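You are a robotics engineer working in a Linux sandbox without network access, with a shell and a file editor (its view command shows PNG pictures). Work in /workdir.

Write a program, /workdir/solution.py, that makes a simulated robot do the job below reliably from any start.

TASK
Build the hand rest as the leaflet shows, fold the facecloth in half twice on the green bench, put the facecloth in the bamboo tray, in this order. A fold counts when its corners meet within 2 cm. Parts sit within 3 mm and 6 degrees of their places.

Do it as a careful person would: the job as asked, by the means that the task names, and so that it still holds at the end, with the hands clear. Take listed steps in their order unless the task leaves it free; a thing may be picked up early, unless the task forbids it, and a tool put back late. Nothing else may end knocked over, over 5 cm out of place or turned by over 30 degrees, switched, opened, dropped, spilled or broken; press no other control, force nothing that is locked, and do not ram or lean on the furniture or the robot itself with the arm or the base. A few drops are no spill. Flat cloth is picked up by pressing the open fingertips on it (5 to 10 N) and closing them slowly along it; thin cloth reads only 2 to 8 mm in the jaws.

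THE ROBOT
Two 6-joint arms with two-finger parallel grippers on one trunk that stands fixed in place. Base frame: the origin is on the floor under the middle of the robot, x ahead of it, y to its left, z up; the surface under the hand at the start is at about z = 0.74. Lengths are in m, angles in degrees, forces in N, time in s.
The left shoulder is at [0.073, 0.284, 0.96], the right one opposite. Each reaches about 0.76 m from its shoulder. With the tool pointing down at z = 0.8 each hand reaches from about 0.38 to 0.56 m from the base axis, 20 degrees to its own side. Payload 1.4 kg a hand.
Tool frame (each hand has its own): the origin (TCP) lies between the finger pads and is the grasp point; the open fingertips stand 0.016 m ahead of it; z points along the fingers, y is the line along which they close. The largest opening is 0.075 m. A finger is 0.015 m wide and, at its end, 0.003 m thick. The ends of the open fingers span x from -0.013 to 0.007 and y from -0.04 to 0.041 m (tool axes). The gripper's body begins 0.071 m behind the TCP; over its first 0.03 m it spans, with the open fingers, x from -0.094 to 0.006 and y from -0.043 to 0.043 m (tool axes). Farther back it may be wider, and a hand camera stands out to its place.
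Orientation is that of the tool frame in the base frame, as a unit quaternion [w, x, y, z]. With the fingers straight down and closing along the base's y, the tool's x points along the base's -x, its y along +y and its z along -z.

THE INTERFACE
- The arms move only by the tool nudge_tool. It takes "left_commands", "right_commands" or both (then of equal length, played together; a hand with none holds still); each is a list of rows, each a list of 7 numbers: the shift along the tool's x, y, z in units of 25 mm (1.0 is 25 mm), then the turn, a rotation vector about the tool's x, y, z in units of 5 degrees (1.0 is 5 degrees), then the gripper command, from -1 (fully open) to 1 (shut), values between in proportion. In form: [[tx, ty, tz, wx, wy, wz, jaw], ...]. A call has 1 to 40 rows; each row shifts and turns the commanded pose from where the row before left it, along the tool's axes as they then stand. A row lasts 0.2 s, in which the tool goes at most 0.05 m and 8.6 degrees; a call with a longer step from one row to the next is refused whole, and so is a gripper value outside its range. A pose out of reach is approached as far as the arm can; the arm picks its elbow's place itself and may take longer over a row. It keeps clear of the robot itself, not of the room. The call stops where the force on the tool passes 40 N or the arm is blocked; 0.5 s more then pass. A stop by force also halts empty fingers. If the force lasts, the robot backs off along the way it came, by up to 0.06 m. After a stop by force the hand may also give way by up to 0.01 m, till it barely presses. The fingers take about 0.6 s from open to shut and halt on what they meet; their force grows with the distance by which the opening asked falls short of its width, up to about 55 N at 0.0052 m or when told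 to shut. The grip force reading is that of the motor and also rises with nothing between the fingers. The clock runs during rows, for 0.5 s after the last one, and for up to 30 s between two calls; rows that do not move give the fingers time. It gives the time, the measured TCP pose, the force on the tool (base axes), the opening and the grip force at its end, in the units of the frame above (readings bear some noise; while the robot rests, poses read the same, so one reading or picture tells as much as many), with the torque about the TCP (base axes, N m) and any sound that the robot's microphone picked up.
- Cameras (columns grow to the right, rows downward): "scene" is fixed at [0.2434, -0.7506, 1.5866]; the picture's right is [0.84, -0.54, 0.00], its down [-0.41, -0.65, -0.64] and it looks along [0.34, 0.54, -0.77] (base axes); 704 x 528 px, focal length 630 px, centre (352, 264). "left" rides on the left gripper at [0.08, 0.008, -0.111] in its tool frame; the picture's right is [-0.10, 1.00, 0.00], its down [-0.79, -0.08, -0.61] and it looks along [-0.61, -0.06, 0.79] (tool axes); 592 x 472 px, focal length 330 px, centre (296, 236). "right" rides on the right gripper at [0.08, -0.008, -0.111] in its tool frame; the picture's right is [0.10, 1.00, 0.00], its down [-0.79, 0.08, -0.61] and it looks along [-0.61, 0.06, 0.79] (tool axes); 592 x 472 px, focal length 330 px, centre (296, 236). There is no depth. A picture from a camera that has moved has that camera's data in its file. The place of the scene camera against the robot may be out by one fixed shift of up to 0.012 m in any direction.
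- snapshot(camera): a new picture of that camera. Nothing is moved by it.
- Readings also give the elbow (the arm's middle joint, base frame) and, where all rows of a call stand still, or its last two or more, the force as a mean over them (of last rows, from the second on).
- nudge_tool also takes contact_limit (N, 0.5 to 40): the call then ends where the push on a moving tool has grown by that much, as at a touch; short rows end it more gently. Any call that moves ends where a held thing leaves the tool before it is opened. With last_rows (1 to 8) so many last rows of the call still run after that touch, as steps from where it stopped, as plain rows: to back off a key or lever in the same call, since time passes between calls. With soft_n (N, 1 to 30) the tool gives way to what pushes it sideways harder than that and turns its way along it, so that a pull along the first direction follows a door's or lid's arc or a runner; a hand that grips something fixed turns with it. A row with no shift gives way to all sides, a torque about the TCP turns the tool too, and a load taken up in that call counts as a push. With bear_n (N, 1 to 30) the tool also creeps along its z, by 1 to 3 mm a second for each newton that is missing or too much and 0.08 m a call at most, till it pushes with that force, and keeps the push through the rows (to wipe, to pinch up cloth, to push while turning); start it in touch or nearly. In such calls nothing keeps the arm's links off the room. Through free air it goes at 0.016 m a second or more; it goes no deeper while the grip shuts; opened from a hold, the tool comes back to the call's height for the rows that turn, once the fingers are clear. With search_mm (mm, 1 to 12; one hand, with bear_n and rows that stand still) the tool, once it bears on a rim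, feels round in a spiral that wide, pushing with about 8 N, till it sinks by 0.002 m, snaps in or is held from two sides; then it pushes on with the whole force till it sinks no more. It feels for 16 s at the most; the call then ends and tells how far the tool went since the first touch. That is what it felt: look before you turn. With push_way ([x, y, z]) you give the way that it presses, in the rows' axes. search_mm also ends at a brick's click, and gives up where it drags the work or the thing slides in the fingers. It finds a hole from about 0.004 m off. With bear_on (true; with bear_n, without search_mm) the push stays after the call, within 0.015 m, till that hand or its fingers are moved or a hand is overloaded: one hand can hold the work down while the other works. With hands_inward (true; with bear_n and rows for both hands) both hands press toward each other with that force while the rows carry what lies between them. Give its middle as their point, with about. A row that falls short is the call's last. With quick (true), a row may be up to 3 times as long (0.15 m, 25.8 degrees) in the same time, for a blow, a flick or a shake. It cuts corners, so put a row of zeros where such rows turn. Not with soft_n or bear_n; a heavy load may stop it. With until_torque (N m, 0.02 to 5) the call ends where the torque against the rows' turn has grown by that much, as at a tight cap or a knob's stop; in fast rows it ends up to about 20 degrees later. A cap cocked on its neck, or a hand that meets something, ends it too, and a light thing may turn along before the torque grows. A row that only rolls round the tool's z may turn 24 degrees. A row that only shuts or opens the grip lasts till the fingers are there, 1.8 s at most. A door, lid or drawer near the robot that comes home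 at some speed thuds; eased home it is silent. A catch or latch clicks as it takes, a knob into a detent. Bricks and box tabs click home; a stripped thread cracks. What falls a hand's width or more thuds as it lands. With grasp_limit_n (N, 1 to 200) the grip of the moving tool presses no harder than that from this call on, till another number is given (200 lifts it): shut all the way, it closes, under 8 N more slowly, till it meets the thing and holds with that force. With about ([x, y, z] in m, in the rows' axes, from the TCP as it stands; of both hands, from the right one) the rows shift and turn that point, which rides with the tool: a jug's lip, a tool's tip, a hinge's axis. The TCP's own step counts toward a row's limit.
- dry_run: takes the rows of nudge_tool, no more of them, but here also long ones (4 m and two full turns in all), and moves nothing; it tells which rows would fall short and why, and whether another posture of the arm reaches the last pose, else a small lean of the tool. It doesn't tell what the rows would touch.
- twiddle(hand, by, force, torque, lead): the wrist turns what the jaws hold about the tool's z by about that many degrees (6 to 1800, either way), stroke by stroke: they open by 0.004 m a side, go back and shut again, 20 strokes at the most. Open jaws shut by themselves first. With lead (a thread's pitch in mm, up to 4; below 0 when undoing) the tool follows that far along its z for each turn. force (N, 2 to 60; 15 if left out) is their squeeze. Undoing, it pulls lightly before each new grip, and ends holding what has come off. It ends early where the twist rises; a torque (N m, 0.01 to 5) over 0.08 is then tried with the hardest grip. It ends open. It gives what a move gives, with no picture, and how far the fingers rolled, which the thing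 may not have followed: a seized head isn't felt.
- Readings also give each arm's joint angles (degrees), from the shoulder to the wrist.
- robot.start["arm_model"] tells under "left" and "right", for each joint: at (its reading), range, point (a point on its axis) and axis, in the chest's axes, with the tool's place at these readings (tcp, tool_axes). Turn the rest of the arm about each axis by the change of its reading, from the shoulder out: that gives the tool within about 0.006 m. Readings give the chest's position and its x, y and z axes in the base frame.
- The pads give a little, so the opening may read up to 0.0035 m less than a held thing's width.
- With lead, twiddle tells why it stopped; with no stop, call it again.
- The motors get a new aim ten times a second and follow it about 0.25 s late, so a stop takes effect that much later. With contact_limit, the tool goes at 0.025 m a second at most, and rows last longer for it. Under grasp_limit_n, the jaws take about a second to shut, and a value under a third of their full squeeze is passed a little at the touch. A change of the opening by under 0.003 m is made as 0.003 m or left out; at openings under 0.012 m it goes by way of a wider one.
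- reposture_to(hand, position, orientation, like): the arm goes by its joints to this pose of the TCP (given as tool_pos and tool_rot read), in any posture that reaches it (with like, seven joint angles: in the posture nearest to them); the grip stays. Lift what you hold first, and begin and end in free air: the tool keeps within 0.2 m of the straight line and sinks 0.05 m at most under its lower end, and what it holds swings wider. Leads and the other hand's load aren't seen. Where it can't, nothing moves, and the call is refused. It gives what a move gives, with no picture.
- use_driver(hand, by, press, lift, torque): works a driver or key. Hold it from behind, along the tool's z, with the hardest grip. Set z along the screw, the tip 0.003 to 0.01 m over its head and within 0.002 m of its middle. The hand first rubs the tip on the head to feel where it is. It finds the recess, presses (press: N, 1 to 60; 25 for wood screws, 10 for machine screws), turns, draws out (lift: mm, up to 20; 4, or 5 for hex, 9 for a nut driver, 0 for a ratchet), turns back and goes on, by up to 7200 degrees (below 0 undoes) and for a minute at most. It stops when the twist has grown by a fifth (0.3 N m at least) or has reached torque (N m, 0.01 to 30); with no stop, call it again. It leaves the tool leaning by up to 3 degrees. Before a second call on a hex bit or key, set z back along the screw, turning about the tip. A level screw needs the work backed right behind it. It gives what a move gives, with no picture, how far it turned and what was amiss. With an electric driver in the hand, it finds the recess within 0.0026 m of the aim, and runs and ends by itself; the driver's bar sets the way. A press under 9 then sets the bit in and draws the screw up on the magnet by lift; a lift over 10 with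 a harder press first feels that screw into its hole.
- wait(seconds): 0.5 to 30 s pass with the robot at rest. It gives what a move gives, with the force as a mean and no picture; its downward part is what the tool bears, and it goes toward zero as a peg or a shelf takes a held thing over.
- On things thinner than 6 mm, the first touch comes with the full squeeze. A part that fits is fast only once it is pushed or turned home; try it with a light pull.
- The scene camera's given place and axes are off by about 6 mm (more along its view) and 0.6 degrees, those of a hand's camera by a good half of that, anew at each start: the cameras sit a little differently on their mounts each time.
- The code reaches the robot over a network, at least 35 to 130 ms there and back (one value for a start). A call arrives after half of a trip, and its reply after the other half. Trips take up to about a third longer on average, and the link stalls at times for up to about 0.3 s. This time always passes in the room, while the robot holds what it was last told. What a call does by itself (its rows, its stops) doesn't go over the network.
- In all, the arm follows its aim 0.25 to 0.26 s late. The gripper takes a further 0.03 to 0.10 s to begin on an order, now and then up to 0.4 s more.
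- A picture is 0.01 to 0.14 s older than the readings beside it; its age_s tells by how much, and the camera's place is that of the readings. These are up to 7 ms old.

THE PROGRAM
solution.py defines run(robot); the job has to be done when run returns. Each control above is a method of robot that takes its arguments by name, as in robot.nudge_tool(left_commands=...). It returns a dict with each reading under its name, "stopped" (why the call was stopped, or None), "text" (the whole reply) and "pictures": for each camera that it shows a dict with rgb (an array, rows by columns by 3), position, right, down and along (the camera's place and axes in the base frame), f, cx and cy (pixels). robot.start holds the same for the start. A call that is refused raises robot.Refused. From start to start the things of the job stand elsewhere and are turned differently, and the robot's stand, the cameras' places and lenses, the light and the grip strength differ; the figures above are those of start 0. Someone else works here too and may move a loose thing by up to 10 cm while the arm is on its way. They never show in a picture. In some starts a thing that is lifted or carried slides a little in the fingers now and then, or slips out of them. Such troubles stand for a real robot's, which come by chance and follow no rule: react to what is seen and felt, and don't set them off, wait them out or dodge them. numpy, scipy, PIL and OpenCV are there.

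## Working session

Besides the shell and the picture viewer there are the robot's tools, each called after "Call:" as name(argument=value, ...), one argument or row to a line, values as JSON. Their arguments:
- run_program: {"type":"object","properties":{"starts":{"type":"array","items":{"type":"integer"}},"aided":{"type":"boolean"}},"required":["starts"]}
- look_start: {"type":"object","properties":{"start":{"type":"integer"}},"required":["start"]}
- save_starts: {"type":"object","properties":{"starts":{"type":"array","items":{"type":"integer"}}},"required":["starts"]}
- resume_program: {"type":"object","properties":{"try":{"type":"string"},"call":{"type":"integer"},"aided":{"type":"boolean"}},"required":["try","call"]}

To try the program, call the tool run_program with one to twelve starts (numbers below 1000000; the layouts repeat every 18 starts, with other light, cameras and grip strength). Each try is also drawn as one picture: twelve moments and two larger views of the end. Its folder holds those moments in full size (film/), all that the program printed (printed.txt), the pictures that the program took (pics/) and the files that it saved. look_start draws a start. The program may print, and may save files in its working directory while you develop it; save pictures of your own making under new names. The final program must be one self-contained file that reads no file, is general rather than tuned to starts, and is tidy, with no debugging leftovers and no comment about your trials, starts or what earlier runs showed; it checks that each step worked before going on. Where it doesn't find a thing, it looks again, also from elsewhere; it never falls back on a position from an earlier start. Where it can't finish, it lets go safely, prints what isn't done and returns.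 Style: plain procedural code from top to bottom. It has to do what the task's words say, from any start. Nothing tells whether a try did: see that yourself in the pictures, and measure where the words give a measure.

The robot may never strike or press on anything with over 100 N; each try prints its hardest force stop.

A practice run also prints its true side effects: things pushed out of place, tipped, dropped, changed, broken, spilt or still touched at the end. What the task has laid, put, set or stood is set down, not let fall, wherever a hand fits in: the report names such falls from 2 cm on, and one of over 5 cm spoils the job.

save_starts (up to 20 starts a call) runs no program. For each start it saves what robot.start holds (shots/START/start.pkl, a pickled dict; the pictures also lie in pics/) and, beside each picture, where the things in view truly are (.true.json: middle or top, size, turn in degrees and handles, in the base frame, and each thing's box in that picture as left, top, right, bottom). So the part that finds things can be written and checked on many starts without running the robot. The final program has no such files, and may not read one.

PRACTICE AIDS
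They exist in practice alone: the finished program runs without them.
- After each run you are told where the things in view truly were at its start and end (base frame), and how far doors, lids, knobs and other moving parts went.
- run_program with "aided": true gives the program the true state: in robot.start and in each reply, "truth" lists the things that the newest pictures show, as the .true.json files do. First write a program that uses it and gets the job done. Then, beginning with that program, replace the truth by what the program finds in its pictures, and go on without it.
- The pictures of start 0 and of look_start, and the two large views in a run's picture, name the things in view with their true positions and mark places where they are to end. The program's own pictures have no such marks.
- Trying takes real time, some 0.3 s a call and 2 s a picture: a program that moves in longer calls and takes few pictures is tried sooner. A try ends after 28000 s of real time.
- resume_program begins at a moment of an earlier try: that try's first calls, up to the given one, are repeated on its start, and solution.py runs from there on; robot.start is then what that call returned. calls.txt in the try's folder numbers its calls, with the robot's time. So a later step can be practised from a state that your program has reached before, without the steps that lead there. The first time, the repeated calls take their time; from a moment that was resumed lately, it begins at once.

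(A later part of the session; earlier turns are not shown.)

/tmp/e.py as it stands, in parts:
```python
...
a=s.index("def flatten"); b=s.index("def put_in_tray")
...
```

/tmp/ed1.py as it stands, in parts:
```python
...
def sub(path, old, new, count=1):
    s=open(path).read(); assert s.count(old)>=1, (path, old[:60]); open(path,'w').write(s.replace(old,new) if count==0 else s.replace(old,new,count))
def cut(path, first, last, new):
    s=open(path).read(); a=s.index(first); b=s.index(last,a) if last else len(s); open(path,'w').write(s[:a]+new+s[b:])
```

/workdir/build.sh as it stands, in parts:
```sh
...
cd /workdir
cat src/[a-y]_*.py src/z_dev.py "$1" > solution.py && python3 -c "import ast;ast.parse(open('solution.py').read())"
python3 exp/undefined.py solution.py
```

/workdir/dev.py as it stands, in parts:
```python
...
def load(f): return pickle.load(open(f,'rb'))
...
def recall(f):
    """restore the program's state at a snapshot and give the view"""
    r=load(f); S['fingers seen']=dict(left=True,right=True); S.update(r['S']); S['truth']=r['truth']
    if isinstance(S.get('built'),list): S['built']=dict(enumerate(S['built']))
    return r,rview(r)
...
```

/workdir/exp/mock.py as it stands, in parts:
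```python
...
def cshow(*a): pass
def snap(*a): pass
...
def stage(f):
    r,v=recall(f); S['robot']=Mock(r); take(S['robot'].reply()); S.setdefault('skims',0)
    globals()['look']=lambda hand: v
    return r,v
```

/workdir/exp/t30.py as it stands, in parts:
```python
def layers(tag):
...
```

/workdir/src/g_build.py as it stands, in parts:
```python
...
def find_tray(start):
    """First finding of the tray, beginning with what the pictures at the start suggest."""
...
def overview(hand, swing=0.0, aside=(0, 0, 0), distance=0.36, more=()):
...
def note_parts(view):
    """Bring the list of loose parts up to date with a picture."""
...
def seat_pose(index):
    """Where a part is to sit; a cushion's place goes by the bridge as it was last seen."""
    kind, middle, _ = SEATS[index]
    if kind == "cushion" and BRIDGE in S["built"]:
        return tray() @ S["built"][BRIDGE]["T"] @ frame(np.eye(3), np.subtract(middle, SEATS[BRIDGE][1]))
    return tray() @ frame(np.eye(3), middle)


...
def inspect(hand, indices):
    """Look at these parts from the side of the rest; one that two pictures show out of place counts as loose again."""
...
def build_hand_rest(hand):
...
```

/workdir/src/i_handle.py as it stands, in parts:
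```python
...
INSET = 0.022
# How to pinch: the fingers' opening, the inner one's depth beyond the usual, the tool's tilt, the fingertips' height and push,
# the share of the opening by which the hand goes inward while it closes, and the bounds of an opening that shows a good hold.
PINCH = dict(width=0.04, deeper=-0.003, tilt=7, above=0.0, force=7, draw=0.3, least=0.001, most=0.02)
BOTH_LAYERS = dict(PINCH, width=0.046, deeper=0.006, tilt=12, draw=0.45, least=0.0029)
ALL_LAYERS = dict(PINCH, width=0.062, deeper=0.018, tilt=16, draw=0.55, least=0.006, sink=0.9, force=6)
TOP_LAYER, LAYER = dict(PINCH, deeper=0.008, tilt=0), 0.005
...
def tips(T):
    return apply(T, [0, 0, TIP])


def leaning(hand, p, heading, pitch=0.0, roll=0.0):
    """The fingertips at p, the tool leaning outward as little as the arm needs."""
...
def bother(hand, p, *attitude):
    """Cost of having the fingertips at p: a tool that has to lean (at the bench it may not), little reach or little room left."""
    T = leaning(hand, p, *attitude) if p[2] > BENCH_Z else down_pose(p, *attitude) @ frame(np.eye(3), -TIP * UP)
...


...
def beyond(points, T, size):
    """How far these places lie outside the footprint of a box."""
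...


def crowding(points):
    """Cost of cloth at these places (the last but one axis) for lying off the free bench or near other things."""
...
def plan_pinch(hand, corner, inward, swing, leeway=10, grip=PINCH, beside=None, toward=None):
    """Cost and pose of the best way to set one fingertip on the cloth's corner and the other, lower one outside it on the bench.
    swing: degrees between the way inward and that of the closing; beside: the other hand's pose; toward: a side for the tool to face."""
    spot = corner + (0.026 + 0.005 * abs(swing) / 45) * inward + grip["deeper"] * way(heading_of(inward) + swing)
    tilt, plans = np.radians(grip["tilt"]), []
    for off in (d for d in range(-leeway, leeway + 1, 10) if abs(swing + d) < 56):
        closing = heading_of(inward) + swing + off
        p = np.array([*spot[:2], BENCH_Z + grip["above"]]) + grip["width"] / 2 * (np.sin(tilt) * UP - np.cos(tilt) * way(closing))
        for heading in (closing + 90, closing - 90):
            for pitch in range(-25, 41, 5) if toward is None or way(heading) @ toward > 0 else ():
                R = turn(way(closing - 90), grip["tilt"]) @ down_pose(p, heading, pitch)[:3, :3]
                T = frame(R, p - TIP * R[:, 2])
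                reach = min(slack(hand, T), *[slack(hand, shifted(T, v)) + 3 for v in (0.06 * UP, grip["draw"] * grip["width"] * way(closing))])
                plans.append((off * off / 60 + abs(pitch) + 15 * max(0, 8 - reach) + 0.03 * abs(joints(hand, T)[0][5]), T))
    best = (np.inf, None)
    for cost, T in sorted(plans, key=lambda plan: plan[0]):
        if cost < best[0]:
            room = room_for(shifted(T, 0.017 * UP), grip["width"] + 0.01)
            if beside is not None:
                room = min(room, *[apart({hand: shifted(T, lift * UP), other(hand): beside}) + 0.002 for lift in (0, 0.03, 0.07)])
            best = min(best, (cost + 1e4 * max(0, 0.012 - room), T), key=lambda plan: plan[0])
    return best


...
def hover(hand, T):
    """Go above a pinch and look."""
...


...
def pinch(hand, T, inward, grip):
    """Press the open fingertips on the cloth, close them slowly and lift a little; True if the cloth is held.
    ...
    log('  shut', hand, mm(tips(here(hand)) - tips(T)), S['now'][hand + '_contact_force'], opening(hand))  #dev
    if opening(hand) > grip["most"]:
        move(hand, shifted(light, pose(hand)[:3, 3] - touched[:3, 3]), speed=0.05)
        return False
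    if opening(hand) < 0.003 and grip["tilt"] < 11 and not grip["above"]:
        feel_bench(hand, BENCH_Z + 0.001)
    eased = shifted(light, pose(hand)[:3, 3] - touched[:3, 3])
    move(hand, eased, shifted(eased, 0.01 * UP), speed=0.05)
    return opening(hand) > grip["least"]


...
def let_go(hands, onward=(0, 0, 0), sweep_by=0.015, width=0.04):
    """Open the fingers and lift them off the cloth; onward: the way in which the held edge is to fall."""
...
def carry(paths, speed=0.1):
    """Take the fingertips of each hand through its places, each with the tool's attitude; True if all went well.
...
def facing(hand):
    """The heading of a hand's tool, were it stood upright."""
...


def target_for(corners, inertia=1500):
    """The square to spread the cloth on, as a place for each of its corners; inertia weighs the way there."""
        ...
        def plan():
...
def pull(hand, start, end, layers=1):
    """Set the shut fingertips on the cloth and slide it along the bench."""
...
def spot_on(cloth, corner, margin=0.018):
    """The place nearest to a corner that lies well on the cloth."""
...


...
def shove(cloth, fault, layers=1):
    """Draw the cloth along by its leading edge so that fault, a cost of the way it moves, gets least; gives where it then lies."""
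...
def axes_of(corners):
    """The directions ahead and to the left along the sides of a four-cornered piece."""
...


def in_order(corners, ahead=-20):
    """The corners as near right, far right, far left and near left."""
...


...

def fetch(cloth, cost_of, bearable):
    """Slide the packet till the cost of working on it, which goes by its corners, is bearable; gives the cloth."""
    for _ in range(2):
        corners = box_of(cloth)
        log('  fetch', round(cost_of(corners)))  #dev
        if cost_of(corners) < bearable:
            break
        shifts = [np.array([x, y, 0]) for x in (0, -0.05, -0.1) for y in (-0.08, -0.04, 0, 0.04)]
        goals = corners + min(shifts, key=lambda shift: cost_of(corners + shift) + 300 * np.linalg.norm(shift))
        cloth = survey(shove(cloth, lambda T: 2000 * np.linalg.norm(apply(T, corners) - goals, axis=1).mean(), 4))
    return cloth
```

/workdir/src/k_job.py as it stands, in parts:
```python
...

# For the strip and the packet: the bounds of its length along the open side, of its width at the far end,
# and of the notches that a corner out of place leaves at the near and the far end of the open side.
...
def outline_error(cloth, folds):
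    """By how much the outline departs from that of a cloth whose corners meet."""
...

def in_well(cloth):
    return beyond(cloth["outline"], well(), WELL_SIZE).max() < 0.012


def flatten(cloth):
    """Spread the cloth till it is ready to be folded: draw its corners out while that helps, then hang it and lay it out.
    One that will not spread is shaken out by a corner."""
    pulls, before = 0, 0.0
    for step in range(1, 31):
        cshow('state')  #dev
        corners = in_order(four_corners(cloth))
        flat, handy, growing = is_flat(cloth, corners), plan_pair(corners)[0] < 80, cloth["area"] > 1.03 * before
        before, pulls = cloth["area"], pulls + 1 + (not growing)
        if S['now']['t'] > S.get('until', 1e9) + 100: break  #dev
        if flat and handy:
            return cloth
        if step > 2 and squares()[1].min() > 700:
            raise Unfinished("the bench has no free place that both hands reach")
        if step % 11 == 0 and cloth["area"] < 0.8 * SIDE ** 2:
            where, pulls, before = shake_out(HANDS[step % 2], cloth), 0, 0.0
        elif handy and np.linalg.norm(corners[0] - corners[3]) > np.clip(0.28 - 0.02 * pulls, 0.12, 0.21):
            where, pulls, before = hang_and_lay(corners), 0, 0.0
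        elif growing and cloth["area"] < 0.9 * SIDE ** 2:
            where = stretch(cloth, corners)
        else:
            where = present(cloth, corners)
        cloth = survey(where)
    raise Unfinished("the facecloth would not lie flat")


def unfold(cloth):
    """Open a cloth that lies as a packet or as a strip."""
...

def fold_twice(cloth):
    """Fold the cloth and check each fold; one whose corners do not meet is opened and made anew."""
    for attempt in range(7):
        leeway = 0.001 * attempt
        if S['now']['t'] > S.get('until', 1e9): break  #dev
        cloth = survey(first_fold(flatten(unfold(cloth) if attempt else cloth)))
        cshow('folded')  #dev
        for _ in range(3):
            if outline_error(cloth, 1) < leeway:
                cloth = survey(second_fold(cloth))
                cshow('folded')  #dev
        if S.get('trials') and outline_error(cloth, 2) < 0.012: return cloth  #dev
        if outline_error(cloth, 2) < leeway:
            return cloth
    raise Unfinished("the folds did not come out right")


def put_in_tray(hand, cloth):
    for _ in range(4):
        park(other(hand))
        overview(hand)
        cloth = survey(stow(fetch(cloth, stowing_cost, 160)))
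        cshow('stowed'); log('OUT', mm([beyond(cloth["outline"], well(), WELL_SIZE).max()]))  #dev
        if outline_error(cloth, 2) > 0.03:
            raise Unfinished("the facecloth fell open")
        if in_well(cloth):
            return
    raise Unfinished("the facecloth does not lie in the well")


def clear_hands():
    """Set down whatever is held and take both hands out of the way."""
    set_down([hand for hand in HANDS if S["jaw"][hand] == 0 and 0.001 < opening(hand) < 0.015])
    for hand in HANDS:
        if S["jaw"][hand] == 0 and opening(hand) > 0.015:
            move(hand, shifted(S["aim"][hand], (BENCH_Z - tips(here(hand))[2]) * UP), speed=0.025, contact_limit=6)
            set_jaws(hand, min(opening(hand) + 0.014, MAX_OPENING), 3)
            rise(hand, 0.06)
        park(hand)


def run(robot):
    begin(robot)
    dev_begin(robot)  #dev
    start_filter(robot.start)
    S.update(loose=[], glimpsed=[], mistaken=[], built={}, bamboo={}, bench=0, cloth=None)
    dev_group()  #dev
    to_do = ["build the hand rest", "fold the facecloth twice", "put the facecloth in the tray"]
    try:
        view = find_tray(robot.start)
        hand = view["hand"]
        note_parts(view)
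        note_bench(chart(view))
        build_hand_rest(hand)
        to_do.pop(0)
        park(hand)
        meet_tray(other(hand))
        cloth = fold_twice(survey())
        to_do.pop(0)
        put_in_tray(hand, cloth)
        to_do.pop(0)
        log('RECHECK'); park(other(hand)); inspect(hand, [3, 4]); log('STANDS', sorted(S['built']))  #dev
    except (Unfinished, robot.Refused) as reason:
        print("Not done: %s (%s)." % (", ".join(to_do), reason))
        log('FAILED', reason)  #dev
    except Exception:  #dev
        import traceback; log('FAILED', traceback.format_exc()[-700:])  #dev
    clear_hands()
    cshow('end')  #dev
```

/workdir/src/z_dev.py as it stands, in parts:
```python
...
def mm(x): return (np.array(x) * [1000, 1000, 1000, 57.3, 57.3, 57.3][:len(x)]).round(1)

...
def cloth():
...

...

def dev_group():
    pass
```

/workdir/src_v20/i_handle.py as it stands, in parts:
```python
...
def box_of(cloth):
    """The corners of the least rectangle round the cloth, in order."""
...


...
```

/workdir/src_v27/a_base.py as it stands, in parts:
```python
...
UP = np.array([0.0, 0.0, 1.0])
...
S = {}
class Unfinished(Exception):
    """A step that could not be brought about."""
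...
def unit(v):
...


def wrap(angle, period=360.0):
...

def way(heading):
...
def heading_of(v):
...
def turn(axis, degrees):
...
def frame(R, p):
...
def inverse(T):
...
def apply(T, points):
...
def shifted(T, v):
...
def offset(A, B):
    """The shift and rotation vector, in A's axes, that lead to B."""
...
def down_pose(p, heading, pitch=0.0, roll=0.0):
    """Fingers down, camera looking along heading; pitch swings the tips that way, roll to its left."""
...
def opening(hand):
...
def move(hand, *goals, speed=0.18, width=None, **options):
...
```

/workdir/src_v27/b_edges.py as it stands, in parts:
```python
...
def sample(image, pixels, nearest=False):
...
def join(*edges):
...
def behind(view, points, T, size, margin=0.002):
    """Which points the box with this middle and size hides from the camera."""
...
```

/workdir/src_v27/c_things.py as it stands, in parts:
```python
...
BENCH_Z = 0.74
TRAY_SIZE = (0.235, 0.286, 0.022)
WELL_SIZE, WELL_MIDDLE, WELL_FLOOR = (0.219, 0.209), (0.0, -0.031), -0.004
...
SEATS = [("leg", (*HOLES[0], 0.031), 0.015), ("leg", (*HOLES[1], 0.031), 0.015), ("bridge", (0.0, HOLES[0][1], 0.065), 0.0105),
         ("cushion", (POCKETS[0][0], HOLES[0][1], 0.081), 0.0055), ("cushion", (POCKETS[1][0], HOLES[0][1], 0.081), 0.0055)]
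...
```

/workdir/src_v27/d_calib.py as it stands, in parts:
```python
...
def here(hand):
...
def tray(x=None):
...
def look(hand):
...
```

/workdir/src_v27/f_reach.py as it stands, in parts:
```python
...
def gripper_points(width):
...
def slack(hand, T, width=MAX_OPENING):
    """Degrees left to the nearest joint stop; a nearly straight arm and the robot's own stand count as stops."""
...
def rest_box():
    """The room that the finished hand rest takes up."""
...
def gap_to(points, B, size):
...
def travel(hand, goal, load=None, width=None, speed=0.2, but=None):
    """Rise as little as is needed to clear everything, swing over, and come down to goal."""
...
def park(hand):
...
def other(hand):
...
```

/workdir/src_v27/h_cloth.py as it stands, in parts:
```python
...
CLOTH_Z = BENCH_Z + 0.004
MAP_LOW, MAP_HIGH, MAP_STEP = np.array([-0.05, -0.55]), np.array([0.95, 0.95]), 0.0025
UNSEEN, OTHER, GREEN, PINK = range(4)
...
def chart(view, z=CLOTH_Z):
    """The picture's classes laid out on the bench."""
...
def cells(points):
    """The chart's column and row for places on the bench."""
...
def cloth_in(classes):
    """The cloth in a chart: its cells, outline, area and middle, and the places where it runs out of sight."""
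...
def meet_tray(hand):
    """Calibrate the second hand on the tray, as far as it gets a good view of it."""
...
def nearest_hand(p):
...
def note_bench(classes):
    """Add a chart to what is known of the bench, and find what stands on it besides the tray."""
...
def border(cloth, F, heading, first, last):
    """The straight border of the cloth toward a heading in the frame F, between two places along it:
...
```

```bash
cd /workdir && cat exp/s11.py; cat exp/none.py; cat /tmp/ed1.py; sed -n '/^def inspect/,/^def build_hand/p' src/g_build.py; sed -n '/^def build_hand/,$p' src/g_build.py
```

```text
exec(open('/workdir/exp/mock.py').read())
def tipped(p,h,q): return down_pose(p,h,q)@frame(np.eye(3),-TIP*UP)
for s,f in sorted(load('exp/packets.pkl').items(), key=lambda kv:int(kv[0])%18):
    r,v=recall(f); cl=cloth_in(chart(v)); co=box_of(cl); h=heading_of(axes_of(co)[0]); p=co.mean(0)*[1,1,0]+0.756*UP
    def rng(hand,p,h):
        ok=[q for q in range(-25,51,5) if slack(hand,tipped(p,h,q))>6 and gap_to(apply(tipped(p,h,q),OPEN_GRIPPER),*rest_box())>0.02]
        return '%d..%d'%(ok[0],ok[-1]) if ok else '-'
    w=well()[:3,3]+0.016*UP; y=wrap(heading_of(well()[:3,0]),90)
    print(s,p[:2].round(2),round(h),'R',rng('right',p,h),rng('right',p,h+15),'L',rng('left',p,h),'| well',w[:2].round(2),round(y),'R',[rng('right',w,y+k) for k in (-90,0,90)],'L',[rng('left',w,y+k) for k in (-90,0)])

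import re
def sub(path, old, new, count=1):
    s=open(path).read(); assert s.count(old)>=1, (path, old[:60]); open(path,'w').write(s.replace(old,new) if count==0 else s.replace(old,new,count))
def cut(path, first, last, new):
    s=open(path).read(); a=s.index(first); b=s.index(last,a) if last else len(s); open(path,'w').write(s[:a]+new+s[b:])
def inspect(hand, indices):
    """Look at these parts from the side of the rest; one that two pictures show out of place counts as loose again."""
    seat = seat_pose(BRIDGE)
    swing = wrap(heading_of(seat[:3, 1]) - heading_of(seat[:3, 3] - S["arm"][hand]["base"]), 180)
    swing = float(np.clip(swing, -45, 45))
    doubted = {index: [] for index in indices}
    for turned in (swing, 0.4 * swing - 25 * np.sign(swing or 1), 0.7 * swing):
        view = overview(hand, turned, 0.8 * (seat[:3, 3] - tray()[:3, 3]), 0.28)
        if max(S["built"]) > BRIDGE:
            see_bridge(view, [])
        for index in list(doubted):
            off, T = misfit(view, index)
            if off is not None:
                doubted[index].append((off, T))
                if off < (0.0036 if S["built"][index]["home"] else 0.0017):
                    del doubted[index]
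        if all(len(sightings) >= 2 for sightings in doubted.values()):
            break
    for index, sightings in doubted.items():
        if sightings:
            off, T = min(sightings, key=lambda sighting: sighting[0])
            part = S["built"].pop(index)
            if np.isfinite(off):
                S["loose"].append(dict(part, T=inverse(tray()) @ T, perched=True))
    return view


def build_hand_rest(hand):
def build_hand_rest(hand):
    for _ in range(14):
        missing = [index for index in range(len(SEATS)) if index not in S["built"]]
        if not missing:
            return
        index, kind = missing[0], SEATS[missing[0]][0]
        parts = loose_parts(hand, kind)
        parts = [part for part in parts if part.get("perched")] or parts
        cost, grip, part = min((plan_grip(hand, part, index) for part in parts), key=lambda plan: plan[0])
        log('=====', index, kind, hand, round(cost), mm(part['T'][:3, 3]), 'lean', np.degrees(np.arccos(min(1, -grip[2, 2]))).round())  #dev
        if cost > 1000:
            forget(part)
            continue
        held = take_part(hand, part, grip)
        if held is not None:
            home = seat_part(hand, index, held)
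            set_jaws(hand, SIZE[kind][1] + 0.014, 3)
            rise(hand, 0.05)
            if home is not None:
                S["built"][index] = dict(kind=kind, T=inverse(tray()) @ seat_pose(index), home=home)
                loosen(TRAY, np.diag([0.001, 0.001, 0.007]) ** 2)
                inspect(hand, [k for k in S["built"] if SEATS[k][0] == kind])
        if index not in S["built"] and not any(part.get("perched") for part in S["loose"]):
            note_parts(overview(hand))
    raise Unfinished("the hand rest is not complete")
```

```bash
cd /workdir && python3 - <<'E'
exec(open('/workdir/dev.py').read())
for d in ('064','062','044'):
  for f in sorted(glob.glob('runs/%s_start176/snap_*scene*'%d)):
    r=load(f); c=[q for q in r['truth'] if q['name']=='facecloth']
    if c and ('start' in f[-12:] or 'tried' in f): print(d,f[-12:],c[0]['centre'],np.round(c[0]['corners'],3)[:,:2].tolist(),c[0]['top_z'],c[0]['lies_open'])
E
cat exp/mock.py | head -30
```

```text
064 ne_start.pkl [0.504, 0.063, 0.751] [[0.43, 0.137], [0.423, -0.009], [0.58, -0.004], [0.57, 0.144]] 0.777 0.28
064 ne_tried.pkl [0.483, 0.076, 0.752] [[0.391, 0.126], [0.426, -0.012], [0.573, 0.037], [0.518, 0.165]] 0.773 0.27
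062 ne_start.pkl [0.504, 0.063, 0.751] [[0.43, 0.137], [0.423, -0.009], [0.58, -0.004], [0.57, 0.144]] 0.777 0.28
062 ne_tried.pkl [0.494, 0.094, 0.753] [[0.401, 0.049], [0.56, 0.016], [0.571, 0.143], [0.438, 0.184]] 0.789 0.28
044 ne_start.pkl [0.504, 0.063, 0.751] [[0.43, 0.137], [0.423, -0.009], [0.58, -0.004], [0.57, 0.144]] 0.777 0.28
044 ne_tried.pkl [0.56, 0.009, 0.753] [[0.471, 0.067], [0.508, -0.065], [0.645, -0.042], [0.608, 0.102]] 0.785 0.27
# kinematic stand-in for the robot: finds Python errors and poses out of reach
exec(open('/workdir/dev.py').read())
import builtins
def log(*a): print(*a)
def cshow(*a): pass
def snap(*a): pass
def log_cut(r): pass
class Mock:
    Refused=RuntimeError
    def __init__(s,r): s.r=r; s.now=dict(r['now']); s.T={h:S['aim'][h] for h in HANDS}; s.t=0; s.least=99
    def reply(s):
        for h in HANDS:
            T=s.T[h]; q=Rotation.from_matrix(T[:3,:3]).as_quat(); s.now[h+'_tool_pos']=T[:3,3]; s.now[h+'_tool_rot']=[q[3],*q[:3]]
            s.now[h+'_contact_force']=[0,0,8.0*(tips(true_pose(h,T))[2]<0.765)]
        return dict(s.now,stopped=None,text='')
    def nudge_tool(s,**kw):
        for h in HANDS:
            for row_ in kw.get(h+'_commands') or []:
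                assert np.linalg.norm(row_[:3])<=2 and np.linalg.norm(row_[3:6])<=1.72,row_
                s.T[h]=s.T[h]@nudge(np.array(row_[:6])*([0.025]*3+[np.radians(5)]*3)); s.now[h+'_opening']=max((1-row_[6])/2*0.075,0.0035)
                s.least=min(s.least,slack(h,true_pose(h,s.T[h]),0.04))
        s.t+=0.2*max(len(kw.get(h+'_commands') or []) for h in HANDS)+0.5
        return s.reply()
def stage(f):
    r,v=recall(f); S['robot']=Mock(r); take(S['robot'].reply()); S.setdefault('skims',0)
    globals()['look']=lambda hand: v
    return r,v
```

```bash
cd /workdir && cp -r src src_v28 && cat > src/j_stow.py <<'E'


# ---------------------------------------------------------------- the folded cloth into the tray

# The packet is pinched at its open side, HOLD from the far edge, with the fingers closing at a SLANT to that side: the top layer,
# which slips outward in a pinch, then also slips ahead, where it is short. GRIP: where the fingertips then are, from the packet's middle.
# SKEW: by how much the packet turns as it is laid. Its path: how far before the end and how high the hold is.
HOLD, SLANT, GRIP, SKEW = 0.022, 35, (0.028, -0.035), 10
STOW_PATH = ((0.17, 0.21), (0.17, 0.175), (0.15, 0.145), (0.115, 0.113), (0.075, 0.077), (0.032, 0.04), (0, 0.014))
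PLEAT = dict(PINCH, width=0.07, tilt=0, draw=0, force=10, most=0.04)


def well():
    return tray() @ frame(np.eye(3), [*WELL_MIDDLE, WELL_FLOOR])


def plan_hold(hand, corners, hold=None):
    """Cost and pose of the pinch at the packet's open side, and the tool's heading and pitch in it."""
    ahead = axes_of(corners)[0]
    heading, hold = heading_of(ahead) + SLANT, corners[1] - HOLD * ahead if hold is None else hold
    cost, T = plan_pinch(hand, hold, way(heading + 90), 0, 0, ALL_LAYERS, toward=way(heading))
    return cost, T, heading, np.degrees(np.arcsin(T[:3, 2] @ way(heading)))


def stops_for(G, pitch, roll):
    """The way on and the stops that lay the hanging packet at G."""
    heading = heading_of(G[:3, 0]) - SKEW
    onward = way(heading - 46)
    return onward, [(apply(G, [*GRIP, z]) - s * onward, heading + SLANT, pitch, roll) for s, z in STOW_PATH]


def plan_stow(hand, pitch):
    """The best of the four ways for the packet to lie in the well, with the tool standing to it much as it did in the pinch:
    cost, the way on and the stops."""
    plans = []
    for quarter in range(0, 360, 90):
        G = well() @ frame(turn(UP, quarter), 0)
        for attitude in ((share * pitch, roll) for share in (1, 0.5, 0) for roll in (15, 0, -15)):
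            onward, stops = stops_for(G, *attitude)
            poses = [leaning(hand, *stop) for stop in stops[1::2] + stops[-1:]]
            flaps = np.array([p + s * np.cross(UP, onward) - 0.09 * UP for p, *_ in stops[:4] for s in (-0.08, -0.04, 0.04, 0.08)])
            cost = np.degrees(np.linalg.norm(offset(poses[-1], down_pose(stops[-1][0], stops[-1][1], pitch, 15))[3:]))
            cost += 1500 * max(0, 0.015 - gap_to(flaps, *rest_box())) + 15 * max(0, 5 - min(slack(hand, T) for T in poses))
            cost += 3 * max(0, *[abs(wrap(heading - heading_of(p - S["arm"][hand]["base"]))) - 105 for p, heading, *_ in stops])
            poses.append(shifted(poses[-1], 0.02 * onward))
            cost += 3000 * max(0, 0.018 - min(gap_to(apply(T, gripper_points(0.04)), *rest_box()) for T in poses))
            plans.append((cost, onward, stops))
    log('  stow', hand, [round(min(p[0] for p in plans[k:k + 9])) for k in (0, 9, 18, 27)], np.round(min(plans, key=lambda plan: plan[0])[2][0][1:]), round(pitch))  #dev
    return min(plans, key=lambda plan: plan[0])


def stowing_cost(corners):
    return plan_hold("right", corners)[0]


def find_hold(view, F):
    """Where the picture shows the place on the packet's open side at which it is to be held; F: a frame at its far right corner.
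    The far edge is seen by its upper layers."""
    low, high = cloth_in(chart(view)), cloth_in(chart(view, CLOTH_Z + 3 * LAYER))
    side, far = low and border(low, F, -90, -0.075, -0.02), high and border(high, F, 0, 0.02, 0.08)
    log('  hold', side and mm(side[:1]), side and round(side[1]), far and mm(far[:1]), far and round(far[1]))  #dev
    if not side:
        return None
    at = (far[0] - 0.04 * np.tan(np.radians(far[1])) if far else 0) - HOLD
    return apply(F, [at, at * np.tan(np.radians(side[1])) - side[0], 0])


def take_packet(hand, corners):
    """Pinch all layers at the packet's open side and lift it part way; gives the tool's heading and pitch, or None if a layer stays behind."""
    ahead, left = axes_of(corners)
    hold = find_hold(hover(hand, plan_hold(hand, corners)[1]), frame(turn(UP, heading_of(ahead)), corners[1]))
    cost, T, heading, pitch = plan_hold(hand, corners, hold)
    log('  seize', hand, round(min(cost, 999)), round(pitch))  #dev
    if hold is None or cost > 200:
        return None
    if pinch(hand, T, way(heading + 90), ALL_LAYERS):
        cshow('pinched'); snap(hand, 'pinched')  #dev
        low, start = S["aim"][hand], tips(here(hand))
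        carry({hand: [(start + s * (left - ahead) + z * UP, heading, pitch, 15) for s, z in ((0.01, 0.035), (0.04, 0.085))]}, 0.08)
        bared = [hold + a * ahead + b * left for a in (-0.015, -0.005, 0.005) for b in (0.01, 0.02, 0.03)]
        left_behind = sample(chart(look(hand)), cells(bared), nearest=True) == PINK
        log('  UNDER', ''.join(map(str, 1 * left_behind)), opening(hand)); cshow('raised')  #dev
        if opening(hand) > ALL_LAYERS["least"] and left_behind.mean() < 0.3:
            return heading, pitch
        move(hand, low, speed=0.06)
    return let_go([hand], ahead - left, 0.0)


def swing_over(hand, start, end, hanging):
    """Carry hanging cloth of this length from one stop to another, higher where the hand rest is in the way."""
    base, path = S["arm"][hand]["base"], []
    over_rest = beyond(np.linspace(start[0], end[0], 20), *rest_box()).min() < 0.07
    first, last = ([wrap(heading - heading_of(p - base)), *lean] for p, heading, *lean in (start, end))
    for p, (swing, *lean) in zip(np.linspace(start[0], end[0], 7), np.linspace(first, last, 7)):
        p[2] = max(p[2], BENCH_Z + hanging + 0.13) if over_rest else p[2]
        path.append((p, heading_of(p - base) + swing, *lean))
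    return carry({hand: [start] + path}, 0.1)


def drawn_in(hand, p, radius):
    """The place p, taken toward the arm's base till it lies within this radius of it."""
    out = (p - S["arm"][hand]["base"]) * [1, 1, 0]
    return p - max(0, np.linalg.norm(out) - radius) * unit(out)


def stow(hand, cloth):
    """Lift the packet, take it over and lay it out in the well; gives where it then lies."""
    corners = box_of(cloth)
    park(other(hand))
    held = take_packet(hand, corners)
    if held is None:
        return cloth["middle"]
    _, onward, stops = plan_stow(hand, held[1])
    top = drawn_in(hand, (tips(here(hand)) + 0.05 * way(held[0] + 100)) * [1, 1, 0] + (BENCH_Z + 0.22) * UP, 0.5)
    swing_over(hand, (top, *held, 15), stops[0], 0.17)
    log('  lifted', opening(hand)); cshow('hang')  #dev
    carry({hand: stops}, 0.07)
    log('  laid', opening(hand), mm(tips(here(hand)) - stops[-1][0])); cshow('laid'); snap(hand, 'held')  #dev
    let_go([hand], onward, 0.0)
    return well()[:3, 3]


def take_back(hand, cloth):
    """Pinch up a pleat of a cloth that lies on the tray and lay it out on the bench; gives where it then lies."""
    park(other(hand))
    spot = spot_on(cloth, well()[:3, 3], 0.04)
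    spot[2] = well()[2, 3] + 2 * LAYER
    outward = heading_of(spot - S["arm"][hand]["base"])
    T = leaning(hand, spot, min((outward + swing for swing in range(-90, 91, 30)), key=lambda heading: bother(hand, spot, heading)))
    travel(hand, shifted(T, 0.05 * UP), width=PLEAT["width"], speed=0.25)
    log('TAKE BACK', spot)  #dev
    if not pinch(hand, T, T[:3, 1], dict(PLEAT, above=spot[2] - BENCH_Z)):
        let_go([hand])
        return cloth["middle"]
    square = in_order(target_for(box_of(cloth), 0))
    near, far = (square[0] + square[3]) / 2, square.mean(0) + 0.03 * axes_of(square)[0]
    carry({hand: [(spot + 0.15 * UP, facing(hand))]})
    swing_over(hand, (drawn_in(hand, spot + 0.33 * UP, 0.42), facing(hand)), (near + 0.33 * UP, facing(hand)), 0.25)
    cshow('hang')  #dev
    carry({hand: [(near + s * (far - near) + z * UP, facing(hand)) for s, z in ((0.1, 0.2), (0.5, 0.11), (1, 0.025))]})
    let_go([hand], width=0.06)
    return square.mean(0)
E
python3 - <<'E'
exec(open('/tmp/ed1.py').read())
sub('src/i_handle.py','ALL_LAYERS = dict(PINCH, width=0.062, deeper=0.018, tilt=16, draw=0.55, least=0.006, sink=0.9, force=6)','ALL_LAYERS = dict(PINCH, width=0.068, deeper=0.023, tilt=13, draw=0.55, least=0.006, sink=0.9, force=8)')
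E
./build.sh exp/none.py | tail -1 | cut -c1-300
cat > exp/s14.py <<'E'
exec(open('/workdir/exp/mock.py').read())
def log(*a): S['l']=a
for s,f in sorted(load('exp/packets.pkl').items(), key=lambda kv:int(kv[0])%18):
    r,v=recall(f); cl=cloth_in(chart(v)); co=box_of(cl); out=[]
    S['built']={k:0 for k in range(len(SEATS))}
    for SLANT in (0,35):
        c,T,h,p=plan_hold('right',co); out.append('%d/%d'%(min(c,999),p))
    alts=[round(min(999,plan_hold('right',co+[x,y,0])[0])) for x,y in ((-0.05,0),(-0.05,-0.05),(-0.1,0),(-0.1,-0.05),(-0.05,0.05))]
    plan_stow('right',min(p,25))
    print(s,int(s)%18,co.mean(0)[:2].round(2),round(heading_of(axes_of(co)[0])),out,alts,S['l'][2:])
E
python3 exp/s14.py
```

```text
0 0 [0.5  0.02] 22 ['30/30', '70/40'] [26, 21, 16, 11, 31] ([343, 0, 39, 53], array([-92.,  25.,  15.]), 25)
1 1 [0.47 0.26] 10 ['912/40', '524/39'] [40, 35, 35, 25, 558] ([49, 112, 199, 53], array([46., 25., 15.]), 25)
2 2 [0.53 0.12] 13 ['166/40', '294/39'] [35, 30, 25, 20, 40] ([94, 255, 39, 53], array([-69.,   0., -15.]), 25)
3 3 [0.5  0.05] 7 ['28/24', '40/39'] [20, 15, 10, 22, 25] ([348, 0, 39, 53], array([-73.,  25.,  15.]), 25)
4 4 [0.48 0.21] 14 ['552/39', '422/39'] [40, 34, 30, 25, 344] ([49, 82, 247, 53], array([31., 25., 15.]), 25)
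5 5 [0.44 0.28] 18 ['999/40', '814/40'] [300, 40, 40, 30, 869] ([49, 0, 294, 53], array([88., 25., 15.]), 25)
6 6 [0.47 0.15] 5 ['39/35', '35/35'] [25, 20, 15, 10, 35] ([137, 214, 39, 53], array([-82.,   0., -15.]), 25)
7 7 [0.5  0.06] 0 ['25/25', '35/35'] [15, 10, 5, 0, 20] ([134, 0, 39, 277], array([-18.,  25.,  15.]), 25)
8 8 [0.49 0.16] 3 ['80/39', '35/35'] [30, 20, 20, 15, 35] ([49, 0, 39, 323], array([17., 25., 15.]), 25)
9 9 [0.5  0.08] 9 ['35/35', '79/40'] [25, 20, 15, 10, 30] ([217, 0, 39, 191], array([-47.,  25.,  15.]), 25)
10 10 [0.52 0.03] -2 ['25/25', '25/24'] [15, 84, 27, 23, 20] ([329, 0, 39, 53], array([-81.,  25.,  15.]), 25)
11 11 [0.48 0.23] -13 ['781/39', '40/39'] [31, 21, 26, 16, 111] ([49, 278, 39, 53], array([-88.,   0., -15.]), 25)
12 12 [0.56 0.09] -13 ['161/39', '35/35'] [25, 20, 15, 10, 30] ([49, 91, 218, 53], array([25., 25., 15.]), 25)
13 13 [0.47 0.06] 0 ['15/14', '20/19'] [10, 5, 0, 0, 15] ([67, 15, 275, 92], array([38., 20.,  0.]), 20)
14 14 [0.5  0.09] 0 ['31/30', '30/29'] [20, 89, 10, 117, 25] ([339, 0, 39, 57], array([-71.,  25.,  15.]), 25)
15 15 [0.45 0.26] 10 ['891/40', '480/39'] [40, 35, 35, 25, 543] ([193, 20, 39, 248], array([-38.,  12.,   0.]), 25)
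16 16 [0.5  0.08] 0 ['31/29', '30/29'] [20, 15, 10, 5, 25] ([49, 87, 218, 53], array([23., 25., 15.]), 25)
```

```bash
cd /workdir && python3 - <<'E'
exec(open('/tmp/ed1.py').read())
cut('src/i_handle.py','def fetch(',None,'''def fetch(cloth, cost_of, bearable):
    """Slide the packet till the cost of working on it, which goes by its corners, is bearable; gives the cloth."""
    shifts = [np.array([x, y, 0]) for x in (0, -0.04, -0.08, -0.12) for y in (-0.12, -0.08, -0.04, 0, 0.04)]
    for _ in range(3):
        corners = box_of(cloth)
        now = cost_of(corners)
        log('  fetch', round(now))  #dev
        if now < bearable:
            break
        costs = [cost_of(corners + shift) + crowding(corners + shift) + 80 * np.linalg.norm(shift) for shift in shifts]
        if min(costs) > now - 4:
            break
        goals = corners + shifts[np.argmin(costs)]
        cloth = survey(shove(cloth, lambda T: 2000 * np.linalg.norm(apply(T, corners) - goals, axis=1).mean(), 4))
        cshow('fetched')  #dev
    return cloth
''')
cut('src/j_stow.py','def stowing_cost(','def find_hold(','')
sub('src/j_stow.py','''    let_go([hand], onward, 0.0)
    return well()[:3, 3]
''','''    let_go([hand], onward, 0.0)
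    S["laid"] = stops[-1][1]
    return well()[:3, 3]


def in_well(cloth):
    return beyond(cloth["outline"], well(), WELL_SIZE).max() < 0.006


def on_tray(cloth):
    return beyond(cloth["outline"], tray(), TRAY_SIZE).min() < 0


def slip_in(hand, cloth):
    """Slide a packet that lies on the well's rim into the well; gives where it then lies."""
    shift = well()[:3, 3] - box_of(cloth).mean(0)
    start = cloth["middle"] + 0.02 * unit(shift)
    log('SLIP', mm(shift))  #dev
    pull(hand, start, start + shift, 6)
    return well()[:3, 3]
''')
cut('src/j_stow.py','def take_back(',None,'''def take_back(hand, cloth):
    """Pinch up a pleat of a cloth that lies on the tray and lay it out on the bench, turned as it lay before; gives where it then lies."""
    park(other(hand))
    spot, heading = spot_on(cloth, well()[:3, 3], 0.04) * [1, 1, 0] + (well()[2, 3] + 2 * LAYER) * UP, S["laid"]
    T = leaning(hand, spot, heading)
    travel(hand, shifted(T, 0.05 * UP), width=PLEAT["width"], speed=0.25)
    log('TAKE BACK', spot)  #dev
    if not pinch(hand, T, T[:3, 1], dict(PLEAT, above=spot[2] - BENCH_Z)):
        let_go([hand])
        return cloth["middle"]
    square = in_order(target_for(box_of(cloth), 0))
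    near, middle = (square[0] + square[3]) / 2, square.mean(0)
    carry({hand: [(spot + 0.15 * UP, heading)]})
    swing_over(hand, (drawn_in(hand, spot + 0.33 * UP, 0.42), heading), (near + 0.33 * UP, SLANT), 0.25)
    cshow('hang')  #dev
    carry({hand: [(near + s * (middle - near) + z * UP, SLANT) for s, z in ((0.1, 0.2), (0.5, 0.11), (1, 0.025))]})
    let_go([hand], width=0.06)
    return middle
''')
cut('src/k_job.py','def in_well(','def flatten(','')
sub('src/k_job.py','''def fold_twice(cloth):
    """Fold the cloth and check each fold; one whose corners do not meet is opened and made anew."""
    for attempt in range(7):
        leeway = 0.001 * attempt
''','''def fold_twice(cloth, folded):
    """Fold the cloth and check each fold; one whose corners do not meet is opened and made anew. folded: whether it has been before."""
    for attempt in range(7):
        leeway = 0.001 * attempt
''')
sub('src/k_job.py','unfold(cloth) if attempt else cloth','unfold(cloth) if attempt or folded else cloth')
sub('src/k_job.py','''        if S.get('trials') and outline_error(cloth, 2) < 0.012: return cloth  #dev
''','')
cut('src/k_job.py','def put_in_tray(','def clear_hands(','''def put_in_tray(hand, cloth):
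    """Stow the packet, trying anew while it lies unharmed beside the well; gives the cloth."""
    for _ in range(4):
        if on_tray(cloth) and beyond(cloth["middle"], well(), WELL_SIZE) < 0:
            cloth = survey(slip_in(hand, cloth))
        else:
            park(other(hand))
            overview(hand)
            cloth = survey(stow(hand, fetch(cloth, lambda corners: plan_hold(hand, corners)[0], 21)))
        cshow('stowed'); log('OUT', mm([beyond(cloth["outline"], well(), WELL_SIZE).max()]), mm(apply(inverse(well()), box_of(cloth).mean(0))), round(wrap(heading_of(axes_of(box_of(cloth))[0]) - heading_of(well()[:3, 0]), 90)), round(S['laid']))  #dev
        if in_well(cloth) or outline_error(cloth, 2) > 0.015:
            break
    return cloth


def fold_and_stow(to_do):
    """Fold the cloth and put it in the well; if its corners have parted on the way, take it out and begin again."""
    hand, cloth = nearest_hand(well()[:3, 3]), survey()
    for attempt in range(3):
        for _ in range(3 if attempt else 0):
            if on_tray(cloth):
                cloth = survey(take_back(hand, cloth))
                cshow('undone')  #dev
        to_do[:] = STEPS[1:]
        cloth = fold_twice(cloth, attempt > 0)
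        to_do[:] = STEPS[2:]
        cloth = put_in_tray(hand, cloth)
        if in_well(cloth) and outline_error(cloth, 2) < 0.012:
            return
        if S['now']['t'] > S.get('until', 1e9): break  #dev
    raise Unfinished("the facecloth does not lie neatly in the well")


''')
cut('src/k_job.py','    S.update(loose=[]',None,'''    S.update(loose=[], glimpsed=[], mistaken=[], built={}, bamboo={}, bench=0, cloth=None, laid=0.0)
    dev_group()  #dev
    to_do = list(STEPS)
    try:
        view = find_tray(robot.start)
        hand = view["hand"]
        note_parts(view)
        note_bench(chart(view))
        build_hand_rest(hand)
        to_do[:] = STEPS[1:]
        park(hand)
        meet_tray(other(hand))
        fold_and_stow(to_do)
        log('RECHECK'); park(other(hand)); inspect(hand, [3, 4]); log('STANDS', sorted(S['built']))  #dev
    except (Unfinished, robot.Refused) as reason:
        print("Not done: %s (%s)." % (", ".join(to_do), reason))
        log('FAILED', reason)  #dev
    except Exception:  #dev
        import traceback; log('FAILED', traceback.format_exc()[-700:])  #dev
    clear_hands()
    cshow('end')  #dev
''')
sub('src/k_job.py','# For the strip and the packet:','STEPS = ["build the hand rest", "fold the facecloth twice", "put the facecloth in the tray"]\n# For the strip and the packet:')
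sub('src/z_dev.py','def dev_group():\n    pass','def dev_group():\n    S["until"] = 820')
E
./build.sh exp/none.py | tail -1 | cut -c1-300
cat > exp/s14.py <<'E'
exec(open('/workdir/exp/mock.py').read())
import time
L=[]
def log(*a): L.append(a)
for s,f in sorted(load('exp/packets.pkl').items(), key=lambda kv:int(kv[0])%18):
    r,v=stage(f); cl=cloth_in(chart(v)); L.clear(); t0=time.time()
    S['built']={k:dict(kind=SEATS[k][0],T=inverse(tray())@seat_pose(k),home=True) for k in range(len(SEATS))}; S['laid']=0
    state=[cl]
    def survey(where):
        c=state[0]; d=(where-c['middle'])*[1,1,0]
        M=np.float32([[1,0,d[1]/MAP_STEP],[0,1,d[0]/MAP_STEP]])
        state[0]=cloth_in(cv2.warpAffine(c['mask']*np.uint8(PINK-GREEN)+np.uint8(GREEN),M,c['mask'].shape[::-1],flags=cv2.INTER_NEAREST,borderValue=GREEN)); return state[0]
    hand=nearest_hand(well()[:3,3])
    c=fetch(cl,lambda co:plan_hold(hand,co)[0],21)
    t1=time.time()-t0
    find_hold=lambda view,F: apply(F,[-HOLD,0,0])
    S['robot'].least=99
    keep=ALL_LAYERS['least']; ALL_LAYERS['least']=0.001; _chart=chart; chart=lambda v,*a: 0*_chart(v)
    stow(hand,c); chart=_chart; least=S['robot'].least
    take_back(hand,survey(well()[:3,3]))
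    print(s,hand[0],[a[1] for a in L if a[0]=='  fetch'],[a[5][0] for a in L if a[0]=='shove'],c['middle'][:2].round(2),[a[2:] for a in L if a[0] in('  seize','  stow')],round(least),round(S['robot'].least),'%.1fs'%t1,[a for a in L if a[0] in ('  STEERED','  MOVED')][:3])
E
python3 exp/s14.py 2>&1 | sed 's/array//g' | cut -c1-250
```

```text
0 r [71, 11] ['r'] [ 0.41 -0.07] [(11, 5), ([339, 39, 30, 43], ([ -2.,   5., -15.]), 5)] 3 3 0.4s []
1 r [525, 20] ['l'] [0.37 0.17] [(20, 20), ([49, 112, 196, 41], ([-44.,  20.,  15.]), 20)] 5 5 0.4s []
2 r [295, 20] ['l'] [0.42 0.04] [(20, 20), ([92, 255, 32, 41], ([-69.,  10., -15.]), 20)] 8 7 0.4s []
3 r [40, 5] ['l'] [0.37 0.05] [(5, 5), ([348, 39, 30, 40], ([ 17.,   5., -15.]), 5)] 6 6 0.4s []
4 r [422, 20] ['l'] [0.39 0.12] [(20, 20), ([49, 94, 245, 41], ([-59.,  20.,  15.]), 20)] 8 6 0.4s []
5 r [814, 25] ['l'] [0.37 0.17] [(25, 25), ([49, 0, 294, 53], ([88., 25., 15.]), 25)] 6 6 0.5s [('  STEERED', 'right', ([6., 0.]), ([-0.4, -0.9,  0. ]))]
6 r [35, 5] ['l'] [0.38 0.06] [(5, 5), ([135, 217, 30, 41], ([-82.,   5., -15.]), 5)] 5 5 0.3s []
7 r [35, 0] ['l'] [0.37 0.06] [(0, 0), ([128, 57, 30, 275], ([ 72.,  -0., -15.]), 0)] 6 6 0.4s []
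8 r [35, 10] ['l'] [0.39 0.08] [(10, 10), ([49, 22, 30, 323], ([17., 10.,  0.]), 10)] 10 6 0.3s [('  STEERED', 'right', ([9., 0.]), ([-1. ,  0.1,  0. ]))]
9 r [79, 6] ['l'] [ 0.4  -0.01] [(6, 5), ([212, 39, 30, 190], ([ 43.,   5., -15.]), 5)] 7 7 0.3s []
10 r [25, 10] ['l'] [0.4  0.08] [(10, 10), ([329, 22, 30, 41], ([-81.,  10.,   0.]), 10)] 8 7 0.3s [('  STEERED', 'right', ([9., 0.]), ([0.3, 1. , 0. ]))]
11 r [41, 11] ['l'] [0.37 0.16] [(11, 10), ([49, 279, 30, 41], ([-88.,  10., -15.]), 10)] 7 5 0.3s []
12 r [35, 10] ['l'] [0.44 0.07] [(10, 10), ([57, 89, 210, 41], ([-65.,  10.,  15.]), 10)] 7 6 0.3s []
13 r [20] [] [0.47 0.06] [(20, 20), ([67, 15, 275, 92], ([38., 20.,  0.]), 20)] 6 6 0.0s [('  STEERED', 'right', ([6., 0.]), ([-1. , -0.2,  0. ]))]
14 r [30, 5] ['l'] [0.38 0.08] [(5, 5), ([340, 39, 30, 50], ([ 19.,   5., -15.]), 5)] 6 6 0.3s []
15 r [481, 20] ['l'] [0.35 0.18] [(20, 20), ([191, 21, 36, 248], ([-38.,  20.,   0.]), 20)] -3 -3 0.3s [('  STEERED', 'right', ([6., 0.]), ([-0.5,  0.9,  0. ]))]
16 r [30, 0] ['l'] [0.38 0.04] [(0, 0), ([53, 135, 209, 41], ([-67.,  -0.,  15.]), 0)] 7 4 0.3s []
```

```bash
cd /workdir && python3 - <<'E'
exec(open('/tmp/ed1.py').read())
sub('src/i_handle.py','''# the share of the opening by which the hand goes inward while it closes, and the bounds of an opening that shows a good hold.
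PINCH = dict(width=0.04, deeper=-0.003, tilt=7, above=0.0,''','''# the share of the opening by which the hand goes inward while it closes, and the bounds of an opening that shows a good hold.
PINCH = dict(width=0.04, deeper=-0.003, tilt=7, pitch=0, above=0.0,''')
sub('src/i_handle.py',"the tool's tilt, the fingertips' height","the tool's tilt and pitch, the fingertips' height")
sub('src/i_handle.py','off * off / 60 + abs(pitch) +','off * off / 60 + abs(pitch - grip["pitch"]) +')
cut('src/j_stow.py','def plan_hold(','def find_hold(','''def plan_stow(hand):
    """The best of the four ways for the packet to lie in the well: the way on and the stops that lay it out there."""
    plans = []
    for quarter in range(0, 360, 90):
        G = well() @ frame(turn(UP, quarter), 0)
        onward = way(heading_of(G[:3, 0]) - SKEW - 46)
        for pitch, roll in ((pitch, roll) for pitch in range(-15, 31, 5) for roll in (15, 5)):
            stops = [(apply(G, [*GRIP, z]) - s * onward, heading_of(G[:3, 0]) - SKEW + SLANT, pitch, roll) for s, z in STOW_PATH]
            poses = [leaning(hand, *stop) for stop in stops[1::2] + stops[-1:]]
            flaps = np.array([p + s * np.cross(UP, onward) - 0.09 * UP for p, *_ in stops[:4] for s in (-0.08, -0.04, 0.04, 0.08)])
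            cost = abs(pitch - 10) + 2 * (15 - roll) + 3 * np.degrees(np.linalg.norm(offset(poses[-1], down_pose(*stops[-1]))[3:]))
            cost += 1500 * max(0, 0.015 - gap_to(flaps, *rest_box())) + 15 * max(0, 5 - min(slack(hand, T) for T in poses))
            cost += 3 * max(0, *[abs(wrap(heading - heading_of(p - S["arm"][hand]["base"]))) - 105 for p, heading, *_ in stops])
            poses.append(shifted(poses[-1], 0.02 * onward))
            cost += 3000 * max(0, 0.018 - min(gap_to(apply(T, gripper_points(0.04)), *rest_box()) for T in poses))
            plans.append((cost, onward, stops))
    log('  stow', hand, [round(min(p[0] for p in plans[k:k + 20])) for k in (0, 20, 40, 60)], np.round(min(plans, key=lambda plan: plan[0])[2][0][1:]))  #dev
    return min(plans, key=lambda plan: plan[0])[1:]


def plan_hold(hand, corners, grip, hold=None):
    """Cost and pose of the pinch at the packet's open side, and the tool's heading and pitch in it."""
    ahead = axes_of(corners)[0]
    heading, hold = heading_of(ahead) + SLANT, corners[1] - HOLD * ahead if hold is None else hold
    cost, T = plan_pinch(hand, hold, way(heading + 90), 0, 0, grip, toward=way(heading))
    return cost, T, heading, np.degrees(np.arcsin(T[:3, 2] @ way(heading)))


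''')
sub('src/j_stow.py','def take_packet(hand, corners):','def take_packet(hand, corners, grip):')
sub('src/j_stow.py','plan_hold(hand, corners)[1])','plan_hold(hand, corners, grip)[1])')
sub('src/j_stow.py','plan_hold(hand, corners, hold)\n','plan_hold(hand, corners, grip, hold)\n')
sub('src/j_stow.py','way(heading + 90), ALL_LAYERS):','way(heading + 90), grip):')
sub('src/j_stow.py','ALL_LAYERS["least"]','grip["least"]')
cut('src/j_stow.py','''    corners = box_of(cloth)
    park(other(hand))
    held =''','    top = drawn_in','''    park(other(hand))
    overview(hand)
    onward, stops = plan_stow(hand)
    grip = dict(ALL_LAYERS, pitch=np.clip(stops[-1][2], 5, 20))
    cloth = fetch(cloth, lambda corners: plan_hold(hand, corners, grip)[0], 12)
    park(other(hand))
    held = take_packet(hand, box_of(cloth), grip)
    if held is None:
        return cloth["middle"]
''')
cut('src/k_job.py','        if on_tray(cloth) and beyond(cloth["middle"]',"        cshow('stowed')",'''        over_well = beyond(cloth["middle"], well(), WELL_SIZE) < 0
        cloth = survey(slip_in(hand, cloth) if over_well else stow(hand, cloth))
''')
s=open('exp/s14.py').read()
s=s.replace("    c=fetch(cl,lambda co:plan_hold(hand,co)[0],21)\n","    c=cl; overview=lambda h: None\n").replace("c['middle'][:2].round(2),","")
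open('exp/s14.py','w').write(s)
E
./build.sh exp/none.py | tail -1 | cut -c1-300; python3 exp/s14.py 2>&1 | sed 's/array//g' | cut -c1-200
```

```text
0 r [51, 1] ['l'] [([484, 15, 64, 47], ([-92.,  25.,  15.])), (1, 20)] 4 4 0.0s [('  STEERED', 'right', ([9., 0.]), ([0.5, 0.9, 0. ]))]
1 r [515, 10] ['l'] [([49, 150, 293, 41], ([-44.,  10.,  15.])), (10, 20)] 5 5 0.0s []
2 r [285, 10] ['l'] [([103, 410, 54, 41], ([21., 10., 15.])), (10, 20)] 7 6 0.0s [('  STEERED', 'right', ([3., 0.]), ([ 1. , -0.1,  0. ]))]
3 r [20, 0] ['l'] [([498, 15, 59, 40], ([-73.,  25.,  15.])), (0, 20)] 9 6 0.0s [('  STEERED', 'right', ([9., 0.]), ([0.1, 1. , 0. ]))]
4 r [412, 10] ['l'] [([49, 104, 368, 41], ([-59.,  10.,  15.])), (10, 20)] 8 6 0.0s []
5 r [794, 5] ['l'] [([49, 15, 455, 40], ([88., 25., 15.])), (5, 25)] 6 6 0.0s [('  STEERED', 'right', ([6., 0.]), ([-0.4, -0.9,  0. ]))]
6 r [25, 0] ['l'] [([153, 349, 54, 41], ([ 8., 10., 15.])), (0, 10)] 6 6 0.0s []
7 r [15, 0] ['l'] [([168, 15, 54, 346], ([-18.,  25.,  15.])), (0, 20)] 12 6 0.0s [('  STEERED', 'right', ([9., 0.]), ([-0.7,  0.7,  0. ]))]
8 r [15, 3] ['l'] [([49, 15, 54, 451], ([17., 25., 15.])), (3, 20)] 3 3 0.0s [('  STEERED', 'right', ([9., 0.]), ([-1. ,  0.1,  0. ]))]
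9 r [59, 10] ['l'] [([294, 15, 54, 228], ([-47.,  25.,  15.])), (10, 30)] 4 4 0.0s [('  STEERED', 'right', ([9., 0.]), ([-0.3,  1. ,  0. ]))]
10 r [5] [] [([456, 15, 59, 41], ([-81.,  25.,  15.])), (5, 25)] 5 5 0.0s [('  STEERED', 'right', ([9., 0.]), ([0.3, 1. , 0. ]))]
11 r [31, 1] ['l'] [([49, 405, 54, 41], ([ 2., 10., 15.])), (1, 10)] 7 5 0.0s []
12 r [25, 0] ['l'] [([59, 129, 322, 41], ([-65.,  10.,  15.])), (0, 10)] 7 6 0.0s []
13 r [0] [] [([69, 15, 415, 124], ([38., 25., 15.])), (0, 20)] 7 6 0.0s [('  STEERED', 'right', ([6., 0.]), ([-1. , -0.2,  0. ]))]
14 r [10] [] [([486, 15, 68, 61], ([-71.,  25.,  15.])), (10, 30)] 7 7 0.0s [('  STEERED', 'right', ([9., 0.]), ([0.1, 1. , 0. ]))]
15 r [471, 10] ['l'] [([258, 51, 54, 294], ([-38.,  10.,   5.])), (10, 20)] -1 -1 0.0s [('  MOVED', 'right', ([3.]), ([0., 0., 1.])), ('  STEERED', 'right', ([3., 0.]), ([-0.5,  0.9,  0. ])), ('  STEE
16 r [20, 0] ['l'] [([49, 118, 324, 41], ([-67.,  10.,  15.])), (0, 10)] 4 4 0.0s []
```

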